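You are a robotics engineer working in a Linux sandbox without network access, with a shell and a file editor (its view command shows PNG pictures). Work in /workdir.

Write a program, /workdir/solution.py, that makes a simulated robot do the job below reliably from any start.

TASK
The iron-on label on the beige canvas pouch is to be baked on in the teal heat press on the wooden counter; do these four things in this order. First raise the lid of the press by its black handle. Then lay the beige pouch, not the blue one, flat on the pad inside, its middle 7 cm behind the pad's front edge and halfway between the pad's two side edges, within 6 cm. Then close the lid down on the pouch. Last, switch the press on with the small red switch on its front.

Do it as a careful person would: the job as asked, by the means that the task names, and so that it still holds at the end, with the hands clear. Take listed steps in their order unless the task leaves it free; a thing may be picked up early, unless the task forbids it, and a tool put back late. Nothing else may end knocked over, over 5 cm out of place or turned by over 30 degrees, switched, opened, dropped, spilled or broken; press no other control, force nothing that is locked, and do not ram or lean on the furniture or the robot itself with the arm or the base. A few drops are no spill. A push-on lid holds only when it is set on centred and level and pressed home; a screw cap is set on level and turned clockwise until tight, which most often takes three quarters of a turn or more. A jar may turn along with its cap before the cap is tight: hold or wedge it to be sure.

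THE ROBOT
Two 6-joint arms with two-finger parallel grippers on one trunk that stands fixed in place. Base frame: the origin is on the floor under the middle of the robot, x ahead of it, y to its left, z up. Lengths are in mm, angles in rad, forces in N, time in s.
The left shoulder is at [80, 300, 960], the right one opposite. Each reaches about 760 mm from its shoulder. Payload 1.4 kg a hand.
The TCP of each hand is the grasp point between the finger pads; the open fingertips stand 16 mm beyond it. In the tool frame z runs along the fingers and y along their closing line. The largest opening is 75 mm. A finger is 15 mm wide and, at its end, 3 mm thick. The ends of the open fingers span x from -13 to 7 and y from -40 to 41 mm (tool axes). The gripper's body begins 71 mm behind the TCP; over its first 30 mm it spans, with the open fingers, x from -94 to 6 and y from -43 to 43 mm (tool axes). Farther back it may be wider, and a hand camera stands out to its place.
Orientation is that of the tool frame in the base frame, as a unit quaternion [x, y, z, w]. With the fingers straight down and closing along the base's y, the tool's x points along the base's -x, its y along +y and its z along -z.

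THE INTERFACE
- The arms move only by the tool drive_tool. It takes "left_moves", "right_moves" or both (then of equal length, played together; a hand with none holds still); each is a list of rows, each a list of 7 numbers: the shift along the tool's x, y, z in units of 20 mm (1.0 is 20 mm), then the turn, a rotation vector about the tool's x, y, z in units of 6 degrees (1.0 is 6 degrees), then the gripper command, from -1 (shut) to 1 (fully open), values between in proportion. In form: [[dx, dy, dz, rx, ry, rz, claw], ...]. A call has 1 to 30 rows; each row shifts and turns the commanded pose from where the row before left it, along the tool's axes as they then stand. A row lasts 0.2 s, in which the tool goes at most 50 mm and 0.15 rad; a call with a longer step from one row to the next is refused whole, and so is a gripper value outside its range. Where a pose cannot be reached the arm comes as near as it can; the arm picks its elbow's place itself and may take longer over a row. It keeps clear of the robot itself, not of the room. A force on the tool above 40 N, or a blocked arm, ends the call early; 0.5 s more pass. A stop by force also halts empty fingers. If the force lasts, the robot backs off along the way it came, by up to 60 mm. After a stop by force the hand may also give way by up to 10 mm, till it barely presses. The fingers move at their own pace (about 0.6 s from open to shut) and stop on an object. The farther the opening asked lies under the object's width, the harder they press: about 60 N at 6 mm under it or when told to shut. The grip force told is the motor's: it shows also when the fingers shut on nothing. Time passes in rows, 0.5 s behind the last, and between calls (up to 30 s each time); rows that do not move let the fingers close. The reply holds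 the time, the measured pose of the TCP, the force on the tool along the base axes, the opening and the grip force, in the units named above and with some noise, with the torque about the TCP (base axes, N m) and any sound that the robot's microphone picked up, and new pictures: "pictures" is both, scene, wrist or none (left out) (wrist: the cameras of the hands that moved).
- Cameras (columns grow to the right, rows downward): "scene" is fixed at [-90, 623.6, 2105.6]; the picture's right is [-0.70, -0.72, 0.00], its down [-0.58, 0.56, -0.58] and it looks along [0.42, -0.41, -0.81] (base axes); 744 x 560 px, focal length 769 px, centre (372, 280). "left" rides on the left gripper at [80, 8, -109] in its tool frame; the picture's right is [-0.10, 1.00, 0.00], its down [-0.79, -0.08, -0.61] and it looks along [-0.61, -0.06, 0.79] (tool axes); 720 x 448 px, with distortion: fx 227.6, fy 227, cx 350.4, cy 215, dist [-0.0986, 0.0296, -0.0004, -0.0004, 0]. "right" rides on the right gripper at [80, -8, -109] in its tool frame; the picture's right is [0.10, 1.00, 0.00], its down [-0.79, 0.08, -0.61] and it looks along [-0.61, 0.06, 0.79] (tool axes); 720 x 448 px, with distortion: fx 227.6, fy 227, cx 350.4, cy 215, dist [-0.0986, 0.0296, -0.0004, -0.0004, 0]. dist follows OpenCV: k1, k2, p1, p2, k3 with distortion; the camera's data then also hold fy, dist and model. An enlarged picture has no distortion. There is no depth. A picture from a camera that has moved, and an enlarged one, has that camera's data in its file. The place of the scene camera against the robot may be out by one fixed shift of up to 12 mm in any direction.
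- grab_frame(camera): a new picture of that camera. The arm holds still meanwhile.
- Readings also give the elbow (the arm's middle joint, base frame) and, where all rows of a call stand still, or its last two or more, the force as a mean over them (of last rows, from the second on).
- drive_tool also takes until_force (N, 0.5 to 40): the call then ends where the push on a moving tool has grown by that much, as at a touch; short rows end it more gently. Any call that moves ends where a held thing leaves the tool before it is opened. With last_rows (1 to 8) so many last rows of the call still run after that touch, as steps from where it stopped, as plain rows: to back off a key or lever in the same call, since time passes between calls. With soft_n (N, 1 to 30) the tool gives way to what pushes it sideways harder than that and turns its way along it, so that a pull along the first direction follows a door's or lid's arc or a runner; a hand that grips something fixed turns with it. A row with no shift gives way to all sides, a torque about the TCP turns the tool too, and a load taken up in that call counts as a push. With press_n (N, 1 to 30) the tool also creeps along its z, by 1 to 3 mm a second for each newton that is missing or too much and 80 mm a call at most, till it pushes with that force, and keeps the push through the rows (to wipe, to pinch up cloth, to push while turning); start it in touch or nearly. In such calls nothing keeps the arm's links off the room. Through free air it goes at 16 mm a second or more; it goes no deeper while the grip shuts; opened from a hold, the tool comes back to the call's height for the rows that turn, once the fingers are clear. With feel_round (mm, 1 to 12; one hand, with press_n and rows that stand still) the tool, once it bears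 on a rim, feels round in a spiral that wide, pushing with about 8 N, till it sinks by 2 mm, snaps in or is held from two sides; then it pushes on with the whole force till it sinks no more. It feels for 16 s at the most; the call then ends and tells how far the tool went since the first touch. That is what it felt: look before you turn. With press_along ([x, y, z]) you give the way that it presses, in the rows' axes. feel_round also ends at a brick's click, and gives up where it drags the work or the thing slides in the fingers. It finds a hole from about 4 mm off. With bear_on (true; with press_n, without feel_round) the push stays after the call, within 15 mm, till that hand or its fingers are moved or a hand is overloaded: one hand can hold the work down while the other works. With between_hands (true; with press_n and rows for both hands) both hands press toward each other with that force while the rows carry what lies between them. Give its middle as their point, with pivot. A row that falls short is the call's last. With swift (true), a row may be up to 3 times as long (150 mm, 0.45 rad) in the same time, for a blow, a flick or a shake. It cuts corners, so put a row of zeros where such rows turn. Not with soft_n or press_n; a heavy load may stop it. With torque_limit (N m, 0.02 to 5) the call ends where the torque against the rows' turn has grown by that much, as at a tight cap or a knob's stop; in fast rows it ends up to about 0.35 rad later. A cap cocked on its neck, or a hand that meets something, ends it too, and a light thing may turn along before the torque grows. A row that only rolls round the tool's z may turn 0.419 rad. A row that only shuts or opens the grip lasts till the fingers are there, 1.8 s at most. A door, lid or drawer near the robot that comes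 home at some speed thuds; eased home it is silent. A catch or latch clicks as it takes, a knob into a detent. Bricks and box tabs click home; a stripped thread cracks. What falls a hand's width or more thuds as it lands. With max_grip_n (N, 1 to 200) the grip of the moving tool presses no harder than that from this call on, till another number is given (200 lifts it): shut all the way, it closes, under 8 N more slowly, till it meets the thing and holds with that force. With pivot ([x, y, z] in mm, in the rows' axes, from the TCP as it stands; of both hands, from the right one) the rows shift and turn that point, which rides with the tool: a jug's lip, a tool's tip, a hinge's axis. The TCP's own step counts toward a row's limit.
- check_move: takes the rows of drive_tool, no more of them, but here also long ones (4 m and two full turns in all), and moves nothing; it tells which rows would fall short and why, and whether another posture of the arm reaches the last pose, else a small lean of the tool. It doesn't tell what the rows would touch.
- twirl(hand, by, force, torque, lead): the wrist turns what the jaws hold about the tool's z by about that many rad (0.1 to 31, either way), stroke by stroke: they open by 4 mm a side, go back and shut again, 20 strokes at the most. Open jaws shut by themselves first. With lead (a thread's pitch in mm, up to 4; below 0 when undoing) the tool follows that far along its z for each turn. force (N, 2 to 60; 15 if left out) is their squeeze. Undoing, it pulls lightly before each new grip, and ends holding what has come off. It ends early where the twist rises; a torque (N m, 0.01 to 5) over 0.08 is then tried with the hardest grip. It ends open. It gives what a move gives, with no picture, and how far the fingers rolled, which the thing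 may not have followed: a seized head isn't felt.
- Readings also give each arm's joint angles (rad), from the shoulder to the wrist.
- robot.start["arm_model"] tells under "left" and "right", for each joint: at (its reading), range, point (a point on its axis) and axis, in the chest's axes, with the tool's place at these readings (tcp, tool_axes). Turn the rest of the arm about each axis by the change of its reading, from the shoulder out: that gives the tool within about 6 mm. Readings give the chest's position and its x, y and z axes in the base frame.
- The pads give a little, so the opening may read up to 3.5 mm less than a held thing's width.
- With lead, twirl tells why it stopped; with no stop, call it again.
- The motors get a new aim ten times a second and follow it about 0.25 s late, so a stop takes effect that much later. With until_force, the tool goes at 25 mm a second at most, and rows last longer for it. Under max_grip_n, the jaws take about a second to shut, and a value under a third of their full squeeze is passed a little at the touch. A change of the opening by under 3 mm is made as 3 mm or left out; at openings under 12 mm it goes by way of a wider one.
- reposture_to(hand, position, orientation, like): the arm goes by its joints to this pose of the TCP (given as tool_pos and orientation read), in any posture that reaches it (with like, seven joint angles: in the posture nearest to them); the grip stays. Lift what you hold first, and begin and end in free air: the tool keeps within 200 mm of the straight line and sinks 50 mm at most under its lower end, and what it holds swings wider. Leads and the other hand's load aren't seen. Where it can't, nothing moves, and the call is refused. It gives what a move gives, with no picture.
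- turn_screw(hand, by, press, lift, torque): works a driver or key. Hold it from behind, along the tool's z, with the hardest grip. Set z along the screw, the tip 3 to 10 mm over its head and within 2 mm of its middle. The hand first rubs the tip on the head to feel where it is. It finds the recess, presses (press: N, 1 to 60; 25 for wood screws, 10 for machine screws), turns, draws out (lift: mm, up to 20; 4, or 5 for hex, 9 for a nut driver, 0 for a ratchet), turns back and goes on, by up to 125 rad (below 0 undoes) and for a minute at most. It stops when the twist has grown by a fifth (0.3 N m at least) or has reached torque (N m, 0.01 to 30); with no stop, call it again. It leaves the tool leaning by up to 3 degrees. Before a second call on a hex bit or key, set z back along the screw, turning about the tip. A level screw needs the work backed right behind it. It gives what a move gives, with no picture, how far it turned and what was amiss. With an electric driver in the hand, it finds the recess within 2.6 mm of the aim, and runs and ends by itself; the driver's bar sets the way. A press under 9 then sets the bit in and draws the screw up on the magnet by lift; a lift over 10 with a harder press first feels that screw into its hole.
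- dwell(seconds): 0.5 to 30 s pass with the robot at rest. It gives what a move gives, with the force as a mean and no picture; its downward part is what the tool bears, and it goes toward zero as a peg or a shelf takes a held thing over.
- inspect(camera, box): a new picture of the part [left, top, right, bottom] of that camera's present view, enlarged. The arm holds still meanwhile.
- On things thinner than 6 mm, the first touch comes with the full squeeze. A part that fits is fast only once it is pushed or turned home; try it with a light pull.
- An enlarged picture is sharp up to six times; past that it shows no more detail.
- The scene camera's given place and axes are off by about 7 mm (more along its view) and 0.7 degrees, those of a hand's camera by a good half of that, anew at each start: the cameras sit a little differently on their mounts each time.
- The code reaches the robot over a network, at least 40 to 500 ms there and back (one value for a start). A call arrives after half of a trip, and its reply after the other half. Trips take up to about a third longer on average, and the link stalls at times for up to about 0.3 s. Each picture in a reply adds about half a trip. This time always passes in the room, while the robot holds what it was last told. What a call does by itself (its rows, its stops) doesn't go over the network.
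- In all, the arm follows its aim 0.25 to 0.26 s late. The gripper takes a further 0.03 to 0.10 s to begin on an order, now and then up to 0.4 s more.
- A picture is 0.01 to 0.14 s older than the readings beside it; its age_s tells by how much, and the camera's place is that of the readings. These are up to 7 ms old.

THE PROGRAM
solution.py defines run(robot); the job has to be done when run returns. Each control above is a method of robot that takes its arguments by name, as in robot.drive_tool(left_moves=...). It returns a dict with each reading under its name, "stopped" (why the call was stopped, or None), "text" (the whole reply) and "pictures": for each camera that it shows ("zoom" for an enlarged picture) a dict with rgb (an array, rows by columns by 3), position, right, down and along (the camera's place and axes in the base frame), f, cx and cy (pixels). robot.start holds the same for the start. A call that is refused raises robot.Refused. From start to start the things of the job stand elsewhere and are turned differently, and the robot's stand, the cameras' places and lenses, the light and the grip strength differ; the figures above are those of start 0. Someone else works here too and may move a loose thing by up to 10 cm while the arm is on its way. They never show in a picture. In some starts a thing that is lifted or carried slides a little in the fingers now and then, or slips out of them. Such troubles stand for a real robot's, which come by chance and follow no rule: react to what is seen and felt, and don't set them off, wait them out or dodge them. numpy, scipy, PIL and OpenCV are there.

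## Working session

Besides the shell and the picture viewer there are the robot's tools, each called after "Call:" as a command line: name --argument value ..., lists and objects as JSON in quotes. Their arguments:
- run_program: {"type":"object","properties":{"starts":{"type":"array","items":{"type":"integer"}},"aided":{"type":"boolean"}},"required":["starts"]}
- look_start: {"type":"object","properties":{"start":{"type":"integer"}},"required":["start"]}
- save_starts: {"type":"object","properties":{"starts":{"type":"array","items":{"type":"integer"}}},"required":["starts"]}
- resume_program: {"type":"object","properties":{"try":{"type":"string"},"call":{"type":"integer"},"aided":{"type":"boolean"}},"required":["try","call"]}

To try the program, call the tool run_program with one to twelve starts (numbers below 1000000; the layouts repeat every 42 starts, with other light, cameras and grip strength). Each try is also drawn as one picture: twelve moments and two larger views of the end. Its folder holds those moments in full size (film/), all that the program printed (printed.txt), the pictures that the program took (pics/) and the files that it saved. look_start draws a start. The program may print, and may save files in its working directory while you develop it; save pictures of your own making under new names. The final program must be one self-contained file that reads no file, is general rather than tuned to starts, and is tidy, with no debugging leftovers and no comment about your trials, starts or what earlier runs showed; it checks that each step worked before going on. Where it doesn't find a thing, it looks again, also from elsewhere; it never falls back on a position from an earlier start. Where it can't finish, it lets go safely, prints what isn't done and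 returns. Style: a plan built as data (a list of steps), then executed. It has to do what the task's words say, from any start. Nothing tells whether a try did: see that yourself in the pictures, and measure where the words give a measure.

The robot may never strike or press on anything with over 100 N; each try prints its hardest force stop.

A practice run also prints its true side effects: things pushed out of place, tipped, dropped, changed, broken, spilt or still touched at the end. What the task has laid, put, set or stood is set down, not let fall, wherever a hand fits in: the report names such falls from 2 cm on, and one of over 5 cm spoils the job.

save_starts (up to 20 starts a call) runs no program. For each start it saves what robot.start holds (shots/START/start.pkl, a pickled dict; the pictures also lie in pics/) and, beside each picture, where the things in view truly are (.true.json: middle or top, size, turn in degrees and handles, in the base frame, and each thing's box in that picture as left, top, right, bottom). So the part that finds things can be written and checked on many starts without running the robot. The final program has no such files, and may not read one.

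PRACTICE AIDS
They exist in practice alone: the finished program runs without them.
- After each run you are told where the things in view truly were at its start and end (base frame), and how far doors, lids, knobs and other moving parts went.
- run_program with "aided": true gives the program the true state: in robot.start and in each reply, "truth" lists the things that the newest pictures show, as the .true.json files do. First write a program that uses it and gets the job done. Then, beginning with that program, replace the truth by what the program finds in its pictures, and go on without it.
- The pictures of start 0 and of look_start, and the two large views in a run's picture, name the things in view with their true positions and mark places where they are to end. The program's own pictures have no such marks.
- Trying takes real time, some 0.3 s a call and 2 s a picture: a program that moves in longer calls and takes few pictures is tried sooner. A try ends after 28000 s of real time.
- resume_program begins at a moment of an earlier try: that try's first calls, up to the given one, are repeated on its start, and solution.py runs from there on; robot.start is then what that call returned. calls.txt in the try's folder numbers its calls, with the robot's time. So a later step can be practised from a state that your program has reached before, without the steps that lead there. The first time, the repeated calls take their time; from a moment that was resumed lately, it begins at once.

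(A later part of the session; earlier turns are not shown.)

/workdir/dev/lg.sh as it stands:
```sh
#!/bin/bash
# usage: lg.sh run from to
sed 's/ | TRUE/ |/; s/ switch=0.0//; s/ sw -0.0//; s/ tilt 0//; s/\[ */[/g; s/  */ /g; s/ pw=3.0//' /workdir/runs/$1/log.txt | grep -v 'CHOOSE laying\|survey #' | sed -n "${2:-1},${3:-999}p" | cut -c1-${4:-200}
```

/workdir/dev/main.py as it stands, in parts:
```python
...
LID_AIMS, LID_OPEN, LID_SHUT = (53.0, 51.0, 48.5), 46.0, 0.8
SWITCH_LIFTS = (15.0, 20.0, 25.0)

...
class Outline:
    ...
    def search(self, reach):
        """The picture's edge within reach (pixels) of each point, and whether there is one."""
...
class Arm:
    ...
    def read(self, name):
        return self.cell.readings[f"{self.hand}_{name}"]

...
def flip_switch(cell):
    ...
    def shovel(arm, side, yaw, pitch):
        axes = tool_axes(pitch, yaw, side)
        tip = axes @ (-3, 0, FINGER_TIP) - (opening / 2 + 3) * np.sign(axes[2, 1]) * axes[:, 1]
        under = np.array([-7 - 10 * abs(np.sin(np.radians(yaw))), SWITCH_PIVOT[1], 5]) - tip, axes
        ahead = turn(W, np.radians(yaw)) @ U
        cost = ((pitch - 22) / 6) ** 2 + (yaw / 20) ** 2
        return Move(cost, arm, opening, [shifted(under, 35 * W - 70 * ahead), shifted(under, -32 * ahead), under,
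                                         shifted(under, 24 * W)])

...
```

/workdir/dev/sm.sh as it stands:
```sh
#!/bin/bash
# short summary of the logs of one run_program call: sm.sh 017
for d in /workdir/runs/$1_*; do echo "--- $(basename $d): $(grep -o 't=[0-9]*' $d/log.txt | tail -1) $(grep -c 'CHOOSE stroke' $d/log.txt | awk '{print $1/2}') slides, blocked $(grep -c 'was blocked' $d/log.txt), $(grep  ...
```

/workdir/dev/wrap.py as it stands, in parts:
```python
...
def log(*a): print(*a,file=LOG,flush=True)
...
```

Call:
run_program --starts '[32,38,33,41,3,8]' --aided true

```text
start 32: the program ran to its end; ended at 254 s after 131 calls; force stops 1, the hardest at 40 N; side effects: none; picture: runs/028_start32/film.png
truly, at the start (base frame, mm): heat press lid middle [706.0, 300.0, 957.0], turned to -0.0 degrees (shut 0.0, open 55.0); canvas pouch middle [592.0, -4.0, 853.0], turned -130.0 degrees; heat press power switch middle [539.0, 180.0, 874.0], turned to -0.0 degrees (shut 0.0, open 40.0); heat press heat dial middle [540.0, 250.0, 882.0], turned to 0.0 degrees (shut 0.0, open 180.0); creased cotton square middle [680.0, -360.0, 865.0], its own corners [[552.0, -235.0, 867.0], [551.0, -483.0, 864.0], [809.0, -482.0, 865.0], [810.0, -235.0, 864.0]], 99% lying open; wool pressing mat middle [680.0, -360.0, 856.0], turned -90.0 degrees; tumble dryer start button middle [504.0, 565.0, 760.0], slid to -0.0 (shut 0.0, open 2.0); tumble dryer power button middle [504.0, 670.0, 760.0], slid to -0.0 (shut 0.0, open 2.0); heat press middle [755.0, 300.0, 910.0], turned -90.0 degrees
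truly, at the end (base frame, mm): heat press lid middle [706.0, 300.0, 958.0], turned to 0.3 degrees (shut 0.0, open 55.0); canvas pouch middle [653.0, 302.0, 928.0], turned -89.0 degrees; heat press power switch middle [539.0, 180.0, 882.0], turned to 40.0 degrees (shut 0.0, open 40.0); heat press heat dial middle [540.0, 250.0, 882.0], turned to 0.0 degrees (shut 0.0, open 180.0)
truly, parts that move: heat press lid turns from 0 (shut) to 55 (open) degrees: -0 at the start, -0 to 51.5 on the way, 0.3 at the end; heat press power switch turns from 0 (shut) to 40 (open) degrees: -0 at the start, -0 to 40 on the way, 40 at the end; heat press heat dial turns from 0 (shut) to 180 (open) degrees: 0 at the start, 0 to 0 on the way, 0 at the end; tumble dryer start button slides from 0 (shut) to 2 (open) mm: -0 at the start, -0 to -0 on the way, -0 at the end; tumble dryer power button slides from 0 (shut) to 2 (open) mm: -0 at the start, -0 to -0 on the way, -0 at the end; pressing bench top left drawer slides from 0 (shut) to 353 (open) mm: 0 at the start, 0 to 0 on the way, 0 at the end; kettle switch turns from 0 (shut) to 14 (open) degrees: 0 at the start, 0 to 0 on the way, 0 at the end; tumble dryer program dial turns from 0 (shut) to 315 (open) degrees: -0 at the start, -0 to -0 on the way, -0 at the end
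switch the press on: stopped in row 3 (left hand): the force on the tool passed its limit at 40 N (the readings are from after the stop); the commanded pose is now the measured one; looking again
all steps are done

start 38: the program ran to its end; ended at 245 s after 115 calls; force stops 0; side effects: none; picture: runs/028_start38/film.png
truly, at the start (base frame, mm): heat press lid middle [706.0, 200.0, 957.0], turned to -0.0 degrees (shut 0.0, open 55.0); canvas pouch middle [573.0, -104.0, 853.0], turned 33.0 degrees; heat press power switch middle [539.0, 80.0, 874.0], turned to -0.0 degrees (shut 0.0, open 40.0); heat press heat dial middle [540.0, 150.0, 882.0], turned to 0.0 degrees (shut 0.0, open 180.0); tumble dryer start button middle [504.0, 465.0, 760.0], slid to -0.0 (shut 0.0, open 2.0); creased cotton square middle [680.0, -460.0, 865.0], its own corners [[552.0, -335.0, 867.0], [551.0, -583.0, 864.0], [809.0, -582.0, 865.0], [810.0, -335.0, 864.0]], 99% lying open; wool pressing mat middle [680.0, -460.0, 856.0], turned -90.0 degrees; tumble dryer power button middle [504.0, 570.0, 760.0], slid to -0.0 (shut 0.0, open 2.0); mug middle [650.0, 520.0, 897.0], turned -90.0 degrees
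truly, at the end (base frame, mm): heat press lid middle [706.0, 200.0, 958.0], turned to 0.3 degrees (shut 0.0, open 55.0); canvas pouch middle [625.0, 201.0, 928.0], turned 54.0 degrees; heat press power switch middle [539.0, 80.0, 882.0], turned to 40.0 degrees (shut 0.0, open 40.0); tumble dryer start button middle [504.0, 465.0, 760.0], slid to -0.0 (shut 0.0, open 2.0)
truly, parts that move: heat press lid turns from 0 (shut) to 55 (open) degrees: -0 at the start, -0 to 51.7 on the way, 0.3 at the end; heat press power switch turns from 0 (shut) to 40 (open) degrees: -0 at the start, -0 to 40 on the way, 40 at the end; heat press heat dial turns from 0 (shut) to 180 (open) degrees: 0 at the start, 0 to 0 on the way, 0 at the end; tumble dryer start button slides from 0 (shut) to 2 (open) mm: -0 at the start, -0 to -0 on the way, -0 at the end; tumble dryer power button slides from 0 (shut) to 2 (open) mm: -0 at the start, -0 to -0 on the way, -0 at the end; pressing bench top left drawer slides from 0 (shut) to 353 (open) mm: 0 at the start, 0 to 0 on the way, 0 at the end; tumble dryer program dial turns from 0 (shut) to 315 (open) degrees: -0 at the start, -0 to -0 on the way, -0 at the end; kettle switch turns from 0 (shut) to 14 (open) degrees: 0 at the start, 0 to 0 on the way, 0 at the end
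all steps are done

start 33: the program ran to its end; ended at 261 s after 127 calls; force stops 0; side effects: none; picture: runs/028_start33/film.png
truly, at the start (base frame, mm): heat press lid middle [706.0, 300.0, 957.0], turned to -0.0 degrees (shut 0.0, open 55.0); canvas pouch middle [589.0, -5.0, 853.0], turned -72.0 degrees; heat press power switch middle [539.0, 180.0, 874.0], turned to -0.0 degrees (shut 0.0, open 40.0); heat press heat dial middle [540.0, 250.0, 882.0], turned to 0.0 degrees (shut 0.0, open 180.0); creased cotton square middle [680.0, -360.0, 865.0], its own corners [[552.0, -235.0, 867.0], [551.0, -483.0, 864.0], [809.0, -482.0, 865.0], [810.0, -235.0, 864.0]], 99% lying open; wool pressing mat middle [680.0, -360.0, 856.0], turned -90.0 degrees; tumble dryer start button middle [504.0, 565.0, 760.0], slid to -0.0 (shut 0.0, open 2.0); tumble dryer power button middle [504.0, 670.0, 760.0], slid to -0.0 (shut 0.0, open 2.0)
truly, at the end (base frame, mm): heat press lid middle [706.0, 300.0, 958.0], turned to 0.3 degrees (shut 0.0, open 55.0); canvas pouch middle [657.0, 302.0, 928.0], turned -13.0 degrees; heat press power switch middle [539.0, 180.0, 882.0], turned to 40.0 degrees (shut 0.0, open 40.0)
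truly, parts that move: heat press lid turns from 0 (shut) to 55 (open) degrees: -0 at the start, -0 to 52.4 on the way, 0.3 at the end; heat press power switch turns from 0 (shut) to 40 (open) degrees: -0 at the start, -0 to 40 on the way, 40 at the end; heat press heat dial turns from 0 (shut) to 180 (open) degrees: 0 at the start, 0 to 0 on the way, 0 at the end; tumble dryer start button slides from 0 (shut) to 2 (open) mm: -0 at the start, -0 to -0 on the way, -0 at the end; tumble dryer power button slides from 0 (shut) to 2 (open) mm: -0 at the start, -0 to -0 on the way, -0 at the end; pressing bench top left drawer slides from 0 (shut) to 353 (open) mm: 0 at the start, 0 to 0 on the way, 0 at the end; kettle switch turns from 0 (shut) to 14 (open) degrees: 0 at the start, 0 to 0 on the way, 0 at the end
all steps are done

start 41: the program ran to its end; ended at 279 s after 128 calls; force stops 0; side effects: none; picture: runs/028_start41/film.png
truly, at the start (base frame, mm): heat press lid middle [706.0, 200.0, 957.0], turned to -0.0 degrees (shut 0.0, open 55.0); canvas pouch middle [568.0, -106.0, 853.0], turned -58.0 degrees; heat press power switch middle [539.0, 80.0, 874.0], turned to -0.0 degrees (shut 0.0, open 40.0); heat press heat dial middle [540.0, 150.0, 882.0], turned to 0.0 degrees (shut 0.0, open 180.0); tumble dryer start button middle [504.0, 465.0, 760.0], slid to -0.0 (shut 0.0, open 2.0); tumble dryer power button middle [504.0, 570.0, 760.0], slid to -0.0 (shut 0.0, open 2.0); creased cotton square middle [680.0, -460.0, 865.0], its own corners [[552.0, -335.0, 867.0], [551.0, -583.0, 864.0], [809.0, -582.0, 865.0], [810.0, -335.0, 864.0]], 99% lying open; wool pressing mat middle [680.0, -460.0, 856.0], turned -90.0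 degrees; mug middle [650.0, 520.0, 897.0], turned -90.0 degrees; heat press middle [755.0, 200.0, 910.0], turned -90.0 degrees; tumble dryer program dial middle [496.0, 725.0, 776.0], turned to -0.0 degrees (shut 0.0, open 315.0)
truly, at the end (base frame, mm): heat press lid middle [706.0, 200.0, 958.0], turned to 0.3 degrees (shut 0.0, open 55.0); canvas pouch middle [653.0, 198.0, 928.0], turned -38.0 degrees; heat press power switch middle [539.0, 80.0, 882.0], turned to 40.0 degrees (shut 0.0, open 40.0)
truly, parts that move: heat press lid turns from 0 (shut) to 55 (open) degrees: -0 at the start, -0 to 48.9 on the way, 0.3 at the end; heat press power switch turns from 0 (shut) to 40 (open) degrees: -0 at the start, -0 to 40 on the way, 40 at the end; heat press heat dial turns from 0 (shut) to 180 (open) degrees: 0 at the start, 0 to 0 on the way, 0 at the end; tumble dryer start button slides from 0 (shut) to 2 (open) mm: -0 at the start, -0 to -0 on the way, -0 at the end; tumble dryer power button slides from 0 (shut) to 2 (open) mm: -0 at the start, -0 to -0 on the way, -0 at the end; tumble dryer program dial turns from 0 (shut) to 315 (open) degrees: -0 at the start, -0 to -0 on the way, -0 at the end; pressing bench top left drawer slides from 0 (shut) to 353 (open) mm: 0 at the start, 0 to 0 on the way, 0 at the end; kettle switch turns from 0 (shut) to 14 (open) degrees: 0 at the start, 0 to 0 on the way, 0 at the end
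all steps are done

start 3: the program ran to its end; ended at 256 s after 120 calls; force stops 0; side effects: none; picture: runs/028_start3/film.png
truly, at the start (base frame, mm): heat press lid middle [706.0, 300.0, 957.0], turned to -0.0 degrees (shut 0.0, open 55.0); canvas pouch middle [584.0, -6.0, 853.0], turned -84.0 degrees; heat press power switch middle [539.0, 180.0, 874.0], turned to -0.0 degrees (shut 0.0, open 40.0); heat press heat dial middle [540.0, 250.0, 882.0], turned to 0.0 degrees (shut 0.0, open 180.0); creased cotton square middle [680.0, -360.0, 865.0], its own corners [[552.0, -235.0, 867.0], [551.0, -483.0, 864.0], [809.0, -482.0, 865.0], [810.0, -235.0, 864.0]], 99% lying open; wool pressing mat middle [680.0, -360.0, 856.0], turned -90.0 degrees; tumble dryer start button middle [504.0, 565.0, 760.0], slid to -0.0 (shut 0.0, open 2.0); tumble dryer power button middle [504.0, 670.0, 760.0], slid to -0.0 (shut 0.0, open 2.0)
truly, at the end (base frame, mm): heat press lid middle [706.0, 300.0, 958.0], turned to 0.3 degrees (shut 0.0, open 55.0); canvas pouch middle [655.0, 297.0, 928.0], turned -24.0 degrees; heat press power switch middle [539.0, 180.0, 882.0], turned to 40.0 degrees (shut 0.0, open 40.0)
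truly, parts that move: heat press lid turns from 0 (shut) to 55 (open) degrees: -0 at the start, -0 to 52 on the way, 0.3 at the end; heat press power switch turns from 0 (shut) to 40 (open) degrees: -0 at the start, -0 to 40 on the way, 40 at the end; heat press heat dial turns from 0 (shut) to 180 (open) degrees: 0 at the start, 0 to 0 on the way, 0 at the end; tumble dryer start button slides from 0 (shut) to 2 (open) mm: -0 at the start, -0 to -0 on the way, -0 at the end; tumble dryer power button slides from 0 (shut) to 2 (open) mm: -0 at the start, -0 to -0 on the way, -0 at the end; pressing bench top left drawer slides from 0 (shut) to 353 (open) mm: 0 at the start, 0 to 0 on the way, 0 at the end; kettle switch turns from 0 (shut) to 14 (open) degrees: 0 at the start, 0 to 0 on the way, 0 at the end; tumble dryer program dial turns from 0 (shut) to 315 (open) degrees: -0 at the start, -0 to -0 on the way, -0 at the end
all steps are done

start 8: the program ran to its end; ended at 252 s after 112 calls; force stops 0; side effects: none; picture: runs/028_start8/film.png
truly, at the start (base frame, mm): heat press lid middle [676.0, -323.0, 957.0], turned to -0.0 degrees (shut 0.0, open 55.0); canvas pouch middle [395.0, -467.0, 853.0], turned 82.0 degrees; heat press power switch middle [473.0, -289.0, 874.0], turned to -0.0 degrees (shut 0.0, open 40.0); heat press heat dial middle [523.0, -241.0, 882.0], turned to 0.0 degrees (shut 0.0, open 180.0); pressing bench top left drawer middle [610.0, -440.0, 650.0], slid to 0.0 (shut 0.0, open 353.0); heat press middle [711.0, -357.0, 910.0], turned -135.0 degrees
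truly, at the end (base frame, mm): heat press lid middle [676.0, -322.0, 958.0], turned to 0.3 degrees (shut 0.0, open 55.0); canvas pouch middle [628.0, -279.0, 928.0], turned 110.0 degrees; heat press pad top [672.0, -318.0, 925.0], turned -135.0 degrees; heat press power switch middle [473.0, -289.0, 882.0], turned to 40.0 degrees (shut 0.0, open 40.0); creased cotton square middle [191.0, -771.0, 865.0], its own corners [[188.0, -592.0, 867.0], [13.0, -767.0, 864.0], [196.0, -949.0, 865.0], [371.0, -774.0, 864.0]], 99% lying open; wool pressing mat middle [191.0, -771.0, 856.0], turned -135.0 degrees
truly, parts that move: heat press lid turns from 0 (shut) to 55 (open) degrees: -0 at the start, -0 to 51.4 on the way, 0.3 at the end; heat press power switch turns from 0 (shut) to 40 (open) degrees: -0 at the start, -0 to 40 on the way, 40 at the end; heat press heat dial turns from 0 (shut) to 180 (open) degrees: 0 at the start, 0 to 0 on the way, 0 at the end; pressing bench top left drawer slides from 0 (shut) to 353 (open) mm: 0 at the start, 0 to 0 on the way, 0 at the end
lay the beige pouch on the pad: the pouch has been moved; looking again
all steps are done
```

```bash
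cd /workdir/dev && ./sm.sh 028; n=$(./lg.sh 028_start32 | grep -n '===== switch' | cut -d: -f1); ./lg.sh 028_start32 $((n-6)) 999 215 | sed 's/pouch \[.*//'; grep -h LOOK ../runs/028_*/log.txt | sed 's/.* d \[\([^]]*\)\].*good \([0-9]*\)\/\([0-9]*\).*/\1 \2 \3/' | python -c "
import sys,numpy as np
X=np.array([l.split() for l in sys.stdin],float); print(len(X),np.percentile(np.linalg.norm(X[:,:3],axis=1),[50,75,90,100]),np.percentile(X[:,6]/X[:,7],[0,5,10,50]))"
```

```text
--- 028_start3: t=255 2 slides, blocked 2, pouch [105.  -3.  78.] yaw 156 tilt 0 TRUE lid 0.3 sw 40.0
--- 028_start32: t=254 2 slides, blocked 2, pouch [103.   2.  78.] yaw 91 tilt 0 TRUE lid 0.3 sw 40.0
     #108 ['stopped in row 3 (left hand): the force on the tool passed its limit at 40 N (the readings are from after the stop); the commanded pose is now the measured on
!!! switch the press on: stopped in row 3 (left hand): the force on the tool passed its limit at 40 N (the readings are from after the stop); the commanded pose is now th
--- 028_start33: t=261 2 slides, blocked 2, pouch [107.   2.  78.] yaw 167 tilt 0 TRUE lid 0.3 sw 40.0
--- 028_start38: t=245 1 slides, blocked 2, pouch [75.  1. 78.] yaw 54 tilt 0 TRUE lid 0.3 sw 40.0
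--- 028_start41: t=279 2 slides, blocked 2, pouch [103.  -2.  78.] yaw 142 tilt 0 TRUE lid 0.3 sw 40.0
--- 028_start8: t=252 2 slides, blocked 0, pouch [91.3 -2.8 78. ] yaw 155 tilt 0 TRUE lid 0.3 sw 40.0
!!! lay the beige pouch on the pad: the pouch has been moved; looking again
 #93 l t=187 foll/lead_t p [-16.5 1.4 165.5] err [0.2 -0.1 -6.4] [0.6 0.1 -0.4] w 18.3 F [2. 1. 4.] lead [-0.1 0.9 1.3 2.4 -0.5 -0.5] m 0.56 | lid 0.2 
 #94 l t=191 push/swing_ p [-16.3 2.3 161.9] err [0.2 0.8 -3.6] [0.5 -2. 0.3] w 18.3 F [5. 2. 10.] lead [-0.1 3. 3.6 10.8 -0.7 -3.7] m 0.55 | lid 0.1 
 #95 l t=192 push/swing_ p [-15.7 3. 166.3] err [0.6 0.7 4.4] [-0.4 -1.1 0.1] w 18.3 F [1. -0. 3.] lead [0. 1.3 1. 2.4 -0.6 -1.4] m 0.55 | lid 0.2 
 #96 l t=193 grip/let_go p [-18.8 1. 148.1] err [0. 0. 0.] [0. 0. 0.] w 56.1 F [0. 0. 1.] lead [0.1 0.2 0.2 1.3 0.1 -0.8] m 0.53 | lid 0.2 
 #97 l t=195 let_/swing_ p [-92. 0.4 158.9] err [0.6 -0.6 -2.3] [0.3 0.6 -0. ] w 56.1 F [4. 0. -1.] lead [-0.4 -1. 0.7 0.4 -0.6 -0.4] m 0.31 | lid 0.1 
LOOK #99 left d [-1.3 -3.7 -1.7 -0.3 -0.9 -0.1] tot [13. -2.5 -28.2] [-3.2 4.7 1.3] good 141/173 label 0/0 lid=-0.3 | lid 0.1 
===== switch the press on
CHOOSE shovel 2.95 (left -1 0 26) base 0.44 margin 0.39 cpu 0.1
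 #100 l t=202 foll/travel p [-77.8 -122.5 72.9] err [-1.7 0.5 -5.5] [0.4 1. 0.2] w 64.2 F [-0. 1. 1.] lead [0. 0.4 0.4 -1.1 -0.1 -0.3] m 0.39 | lid 0.1 
LOOK #102 left d [1. 1.4 4. 0.2 0.6 0.1] tot [7.4 3.4 -23.5] [0.4 4.9 1.8] good 116/154 label 0/0 lid=0.1 | lid 0.1 
CHOOSE shovel 1.75 (left -1 0 26) base 0.44 margin 0.39 cpu 0.1
 #103 l t=205 foll/reach p [-37.3 -124.4 53.5] err [0.7 -1.4 2. ] [0. -0.3 0. ] w 64.2 F [-5. 2. 3.] lead [-0.5 0.9 -0.3 -1.1 -0.6 -0.4] m 0.41 | lid 0.1 
 #104 l t=206 foll/reach p [-37.4 -122.4 50.2] err [0.6 0.6 -1.3] [-0.1 -0.1 -0.1] w 64.2 F [-0. 0. 3.] lead [-0.2 0.5 0.4 -0.3 -0.2 -0.3] m 0.41 | lid 0.1 
LOOK #106 left d [-2. -3.1 0.8 -0.1 0.3 -0.4] tot [6.2 -0.6 -22.5] [0.1 5.3 1.4] good 122/162 label 0/0 lid=0.3 | lid 0.1 
 #107 l t=209 foll/reach p [-39.4 -122. 41.8] err [-1.4 1. -1.6] [0.4 0.5 0.2] w 64.2 F [0. -1. 2.] lead [-0.3 1. 0.4 -1.1 0. -0.2] m 0.41 | lid 0.1 
 #108 ['stopped in row 3 (left hand): the force on the tool passed its limit at 40 N (the readings are from after the stop); the commanded pose is now the measured one']
 #108 l t=210 foll/reach p [-31.9 -123.2 41.6] err [-25.8 -0.2 -1.9] [0.1 0.3 0.1] w 64.2 F [2. -1. 0.] lead [0. 0. 0. 0. 0. 0.] m 0.41 | lid 0.1 
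!!! switch the press on: stopped in row 3 (left hand): the force on the tool passed its limit at 40 N (the readings are from after the stop); the commanded pose is now the measured one; looking again
 #109 l t=211 grip/let_go p [-32.1 -123.2 41.1] err [0. 0. 0.] [0. 0. 0.] w 64.2 F [1. -0. -0.] lead [0. 0. 0. -0.1 0. 0. ] m 0.41 | lid 0.1 
 #110 l t=213 let_/clear_ p [-104.4 -122.4 39.6] err [-2.3 0.8 -1.5] [0.2 0.3 0.1] w 64.2 F [5. 0. -4.] lead [0.1 -0.5 0.1 -0.7 0.1 0.2] m 0.26 | lid 0.1 
 SETTLE #111 left dt 0.8 moved [-0.1 1.3 -1.4] [0. 0.3 0.1] dj [-0.2 0.1 0. 0.2 -0.1 0. ] fk-read [0. 0. 0.] [0. 0. 0.]
 #113 l t=221 foll/travel p [-298.5 205.9 227.1] err [0.2 -2. 2.4] [0.5 -0.3 -0.4] w 64.2 F [1. -2. -3.] lead [-0.1 -0.2 -0.6 0.5 -0.2 -0.1] m 0.92 | lid 0.1 
CHOOSE shovel 2.96 (left 1 0 26) base 0.44 margin 0.55 cpu 0.1
 #115 l t=229 foll/travel p [-76. -115.4 75.5] err [0.1 1.6 -3. ] [0.3 0.4 -0.2] w 64.2 F [-2. 1. 2.] lead [0.1 0.5 0.2 -0.2 0.7 0.1] m 0.55 | lid 0.1 
LOOK #117 left d [1. 11.6 -4.7 -0.1 -0.4 -0.5] tot [5.2 14.6 -23.6] [1.6 4.1 0.9] good 167/183 label 0/0 lid=-0.1 | lid 0.1 
CHOOSE shovel 1.75 (left 1 0 26) base 0.44 margin 0.60 cpu 0.1
 #118 l t=233 foll/reach p [-38. -116.3 49.4] err [0. 0.7 -2. ] [0.1 0.4 -0.3] w 64.2 F [-4. 1. 2.] lead [0. 0.7 -0.6 -0.4 0.2 0. ] m 0.68 | lid 0.1 
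LOOK #120 left d [-0.4 0.3 2. 0.2 0.5 0.2] tot [4.6 14.3 -21.3] [1.7 4.7 1.2] good 141/157 label 0/0 lid=0.0 | lid 0.1 
 #121 l t=235 foll/reach p [-38.5 -117.3 41. ] err [-0.5 -0.3 -2.4] [0.3 0.2 -0.1] w 64.2 F [0. -1. 3.] lead [0.1 0.4 0.4 -0.1 0.3 0. ] m 0.67 | lid 0.1 
 #122 l t=236 foll/reach p [-37.3 -115.6 43.2] err [0.7 1.4 -0.3] [0.1 0.4 -0. ] w 64.2 F [-3. 2. -2.] lead [0.1 -0.7 -0.3 -0.2 0.1 0.3] m 0.67 | lid 0.1 
 #123 l t=238 foll/reach p [-4.9 -117.6 41.5] err [1.1 -0.6 -2. ] [-0.2 0.3 -0.2] w 64.2 F [-5. 2. 2.] lead [-0.1 0.4 -0.2 0.3 0.1 -0.4] m 0.69 | lid 0.1 
 #124 ['heard: click']
 #124 l t=240 foll/flip_s p [-5.3 -117.3 62.8] err [0.8 -0.3 4.3] [0.6 -0.1 -0.3] w 64.2 F [2. -0. -5.] lead [0.2 -1.3 -0.9 -1.2 1. -0.4] m 0.67 | lid 0.2 sw 40.0 
 #125 l t=240 grip/let_go p [-5.3 -117.3 62.8] err [0. 0. 0.] [0. 0. 0.] w 64.5 F [1. 0. -4.] lead [0.2 -1.3 -0.9 -1.2 1. -0.4] m 0.67 | lid 0.3 sw 40.0 
 #126 l t=242 let_/flip_s p [-74.5 -116.3 67.4] err [0.7 1. 4.6] [-0.2 -1.1 0.2] w 64.2 F [4. -2. -1.] lead [0.3 -0.9 0.2 0.1 0.5 0.6] m 0.56 | lid 0.3 sw 40.0 
LOOK #128 left d [1. 2.4 -2.4 0. -0.4 -0.1] tot [6.5 17.4 -23.6] [1.9 4.1 1. ] good 144/169 label 0/0 lid=0.1 | lid 0.3 sw 40.0 
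===== take the hands away
 #130 l t=254 foll/travel p [-297.3 222.2 220.4] err [-1.6 0.1 1.4] [0.1 -0.4 0.5] w 64.2 F [-1. -1. -6.] lead [0.1 -0.4 -0.6 0.5 0.4 0.3] m 0.93 | lid 0.3 sw 40.0 
===== take the hands away
!!! all steps are done
113 [ 3.67695526  6.44127317 11.1834526  41.05581567] [0.6035503  0.66981094 0.70134214 0.85875706]
```

```bash
cd /workdir/dev && grep -l 'passed its limit' ../runs/*/log.txt; python - <<'EOF'
import glob,re,numpy as np
for f in sorted(glob.glob('/workdir/runs/02[0578]_*/log.txt')):
    L=open(f).read().split('\n'); i=[k for k,l in enumerate(L) if 'flip_s' in l and 'follow/flip' in l.replace('foll/','follow/')]
    if not i: continue
    ch=[l for l in L[:i[0]] if l.startswith('CHOOSE shovel')][-1]
    prev=[l for l in L[:i[0]] if 'foll/reach' in l][-1]
    g=lambda l:(re.search(r'p \[(.*?)\] err \[(.*?)\]',l).groups(),re.search(r'F \[(.*?)\]',l).group(1))
    e=np.array(g(prev)[0][1].split(),float); F=np.array(g(prev)[1].split(),float)
    print(f[14:25],ch[19:37],'under err',e,'F',F,'lifts',len(i),'sw before',re.search(r'sw ([-\d.]+)',prev).group(1))
EOF
```

```text
../runs/009_start0/log.txt
../runs/014_start0/log.txt
../runs/028_start32/log.txt
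020_start10 (right -1 0 22) ba under err [-2.7 -0.6 -0.7] F [-5. -5.  1.] lifts 1 sw before -0.0
020_start11 (right -1 0 26) ba under err [-1.9 -0.6 -0.8] F [-8. -9. -0.] lifts 2 sw before -0.0
020_start12 (left 1 0 26) base under err [ 1.1 -0.8 -2.1] F [-6.  4.  2.] lifts 1 sw before -0.0
020_start13 (left -1 -10 26) b under err [ 0.6 -0.  -1.9] F [-1. -1. -0.] lifts 1 sw before -0.0
020_start14 (right -1 0 26) ba under err [-1.6  2.  -1.5] F [ 4.  6. -1.] lifts 1 sw before -0.0
020_start15 (right -1 0 26) ba under err [-1.1 -3.8 -5.2] F [-3. -2.  2.] lifts 1 sw before 0.4
020_start16 (right -1 0 26) ba under err [ 1.2 -1.9 -1.5] F [ 2.  2. -1.] lifts 1 sw before -0.0
020_start17 (left -1 -10 26) b under err [ 1.4  0.3 -2. ] F [-2. -0. -1.] lifts 1 sw before -0.0
020_start18 (right -1 0 26) ba under err [ 1.4 -1.3  1.1] F [-6. -8.  1.] lifts 1 sw before -0.0
020_start19 (right -1 0 26) ba under err [-0.5 -0.1 -1.2] F [-4. -4.  1.] lifts 1 sw before -0.0
020_start20 (right -1 0 22) ba under err [0.3 1.7 2. ] F [-4. -6.  0.] lifts 1 sw before -0.0
020_start6/ (left 1 0 26) base under err [-0.3 -0.6 -0.9] F [-6.  4.  2.] lifts 1 sw before -0.0
025_start21 (right -1 10 26) b under err [-3.2  1.2 -0.4] F [-3. -2.  1.] lifts 2 sw before -0.0
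025_start23 (right -1 0 22) ba under err [-1.8  1.2  0.2] F [-5. -6.  2.] lifts 1 sw before -0.0
025_start24 (right -1 0 26) ba under err [-1.4  1.6 -0.7] F [-3. -1.  2.] lifts 1 sw before -0.0
025_start26 (right -1 0 26) ba under err [ 0.8  0.5 -0.9] F [-4. -1.  1.] lifts 1 sw before -0.0
025_start27 (left -1 0 26) bas under err [-0.5  0.1 -1.6] F [-4.  0.  2.] lifts 1 sw before -0.0
025_start28 (right -1 0 26) ba under err [-0.3  0.7  0.2] F [-7. -9.  0.] lifts 1 sw before 0.0
025_start29 (left -1 -10 26) b under err [-0.5 -1.4  0.4] F [-4.  0.  2.] lifts 1 sw before -0.0
025_start30 (left 1 0 26) base under err [-0.3 -0.3 -1.9] F [ 1. -1. -4.] lifts 1 sw before 0.7
025_start31 (left -1 -10 26) b under err [-0.1 -0.2 -1.6] F [-4.  0.  1.] lifts 1 sw before -0.0
025_start32 (left -1 0 26) bas under err [-1.1  0.6 -2.2] F [-4.  1.  1.] lifts 1 sw before -0.0
025_start33 (left 1 0 26) base under err [-0.6  0.2 -2.4] F [-2.  1. -0.] lifts 1 sw before -0.0
027_start25 (left 1 0 26) base under err [-0.2  1.5 -2.3] F [-4.  2.  1.] lifts 1 sw before -0.0
027_start3/ (left -1 0 26) bas under err [-1.   0.3 -1.4] F [-4.  0.  1.] lifts 1 sw before -0.0
027_start33 (left -1 0 26) bas under err [ 0.1  0.1 -2.7] F [ 3. -1. -2.] lifts 1 sw before -0.0
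027_start34 (right -1 0 22) ba under err [-0.9  0.2 -2. ] F [-8. -9.  1.] lifts 1 sw before -0.0
027_start35 (right -1 0 26) ba under err [-1.1  1.9  1. ] F [-4. -4.  0.] lifts 2 sw before -0.0
027_start36 (left -1 0 26) bas under err [-1.   0.5 -1.5] F [-3.  0.  1.] lifts 1 sw before -0.0
027_start37 (right -1 0 26) ba under err [-2.4  1.2 -0.9] F [-2. -4.  0.] lifts 1 sw before -0.0
027_start39 (right -1 0 26) ba under err [-2.   1.3 -1.2] F [-8. -9.  3.] lifts 1 sw before -0.0
027_start40 (left -1 0 26) bas under err [-0.8  0.1 -2.3] F [ 3. -2. -3.] lifts 1 sw before -0.0
027_start41 (left 1 0 26) base under err [-0.5  0.3 -2. ] F [-4.  3.  2.] lifts 1 sw before -0.0
028_start3/ (left 1 0 26) base under err [-0.5 -0.  -2.3] F [-4.  2.  1.] lifts 1 sw before -0.0
028_start32 (left 1 0 26) base under err [ 1.1 -0.6 -2. ] F [-5.  2.  2.] lifts 1 sw before -0.0
028_start33 (left -1 0 26) bas under err [-0.8 -0.  -3.2] F [-4.  1.  2.] lifts 1 sw before -0.0
028_start38 (right -1 0 26) ba under err [ 0.3 -2.9 -1.4] F [-2. -3.  0.] lifts 1 sw before 0.0
028_start41 (right -1 0 26) ba under err [-1.5  2.6 -0.6] F [-2. -2.  2.] lifts 1 sw before -0.0
028_start8/ (right -1 0 26) ba under err [-0.3 -0.2 -2.3] F [-4. -3.  1.] lifts 1 sw before -0.0
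```

```bash
cd /workdir/dev && python - <<'EOF'
s=open('main.py').read()
def rep(a,b,n=1):
    global s
    assert s.count(a)==n,(s.count(a),a)
    s=s.replace(a,b)
rep("SWITCH_PIVOT[1], 5]) - tip, axes","SWITCH_PIVOT[1], SWITCH_UNDER]) - tip, axes")
rep("SWITCH_LIFTS = (15.0, 20.0, 25.0)","SWITCH_UNDER, SWITCH_LIFTS = 8.0, (13.0, 18.0, 23.0)")
open('main.py','w').write(s)
EOF
awk 'length>120{print FILENAME": "FNR": "length}' main.py
```

```text
main.py: 356: 121
```

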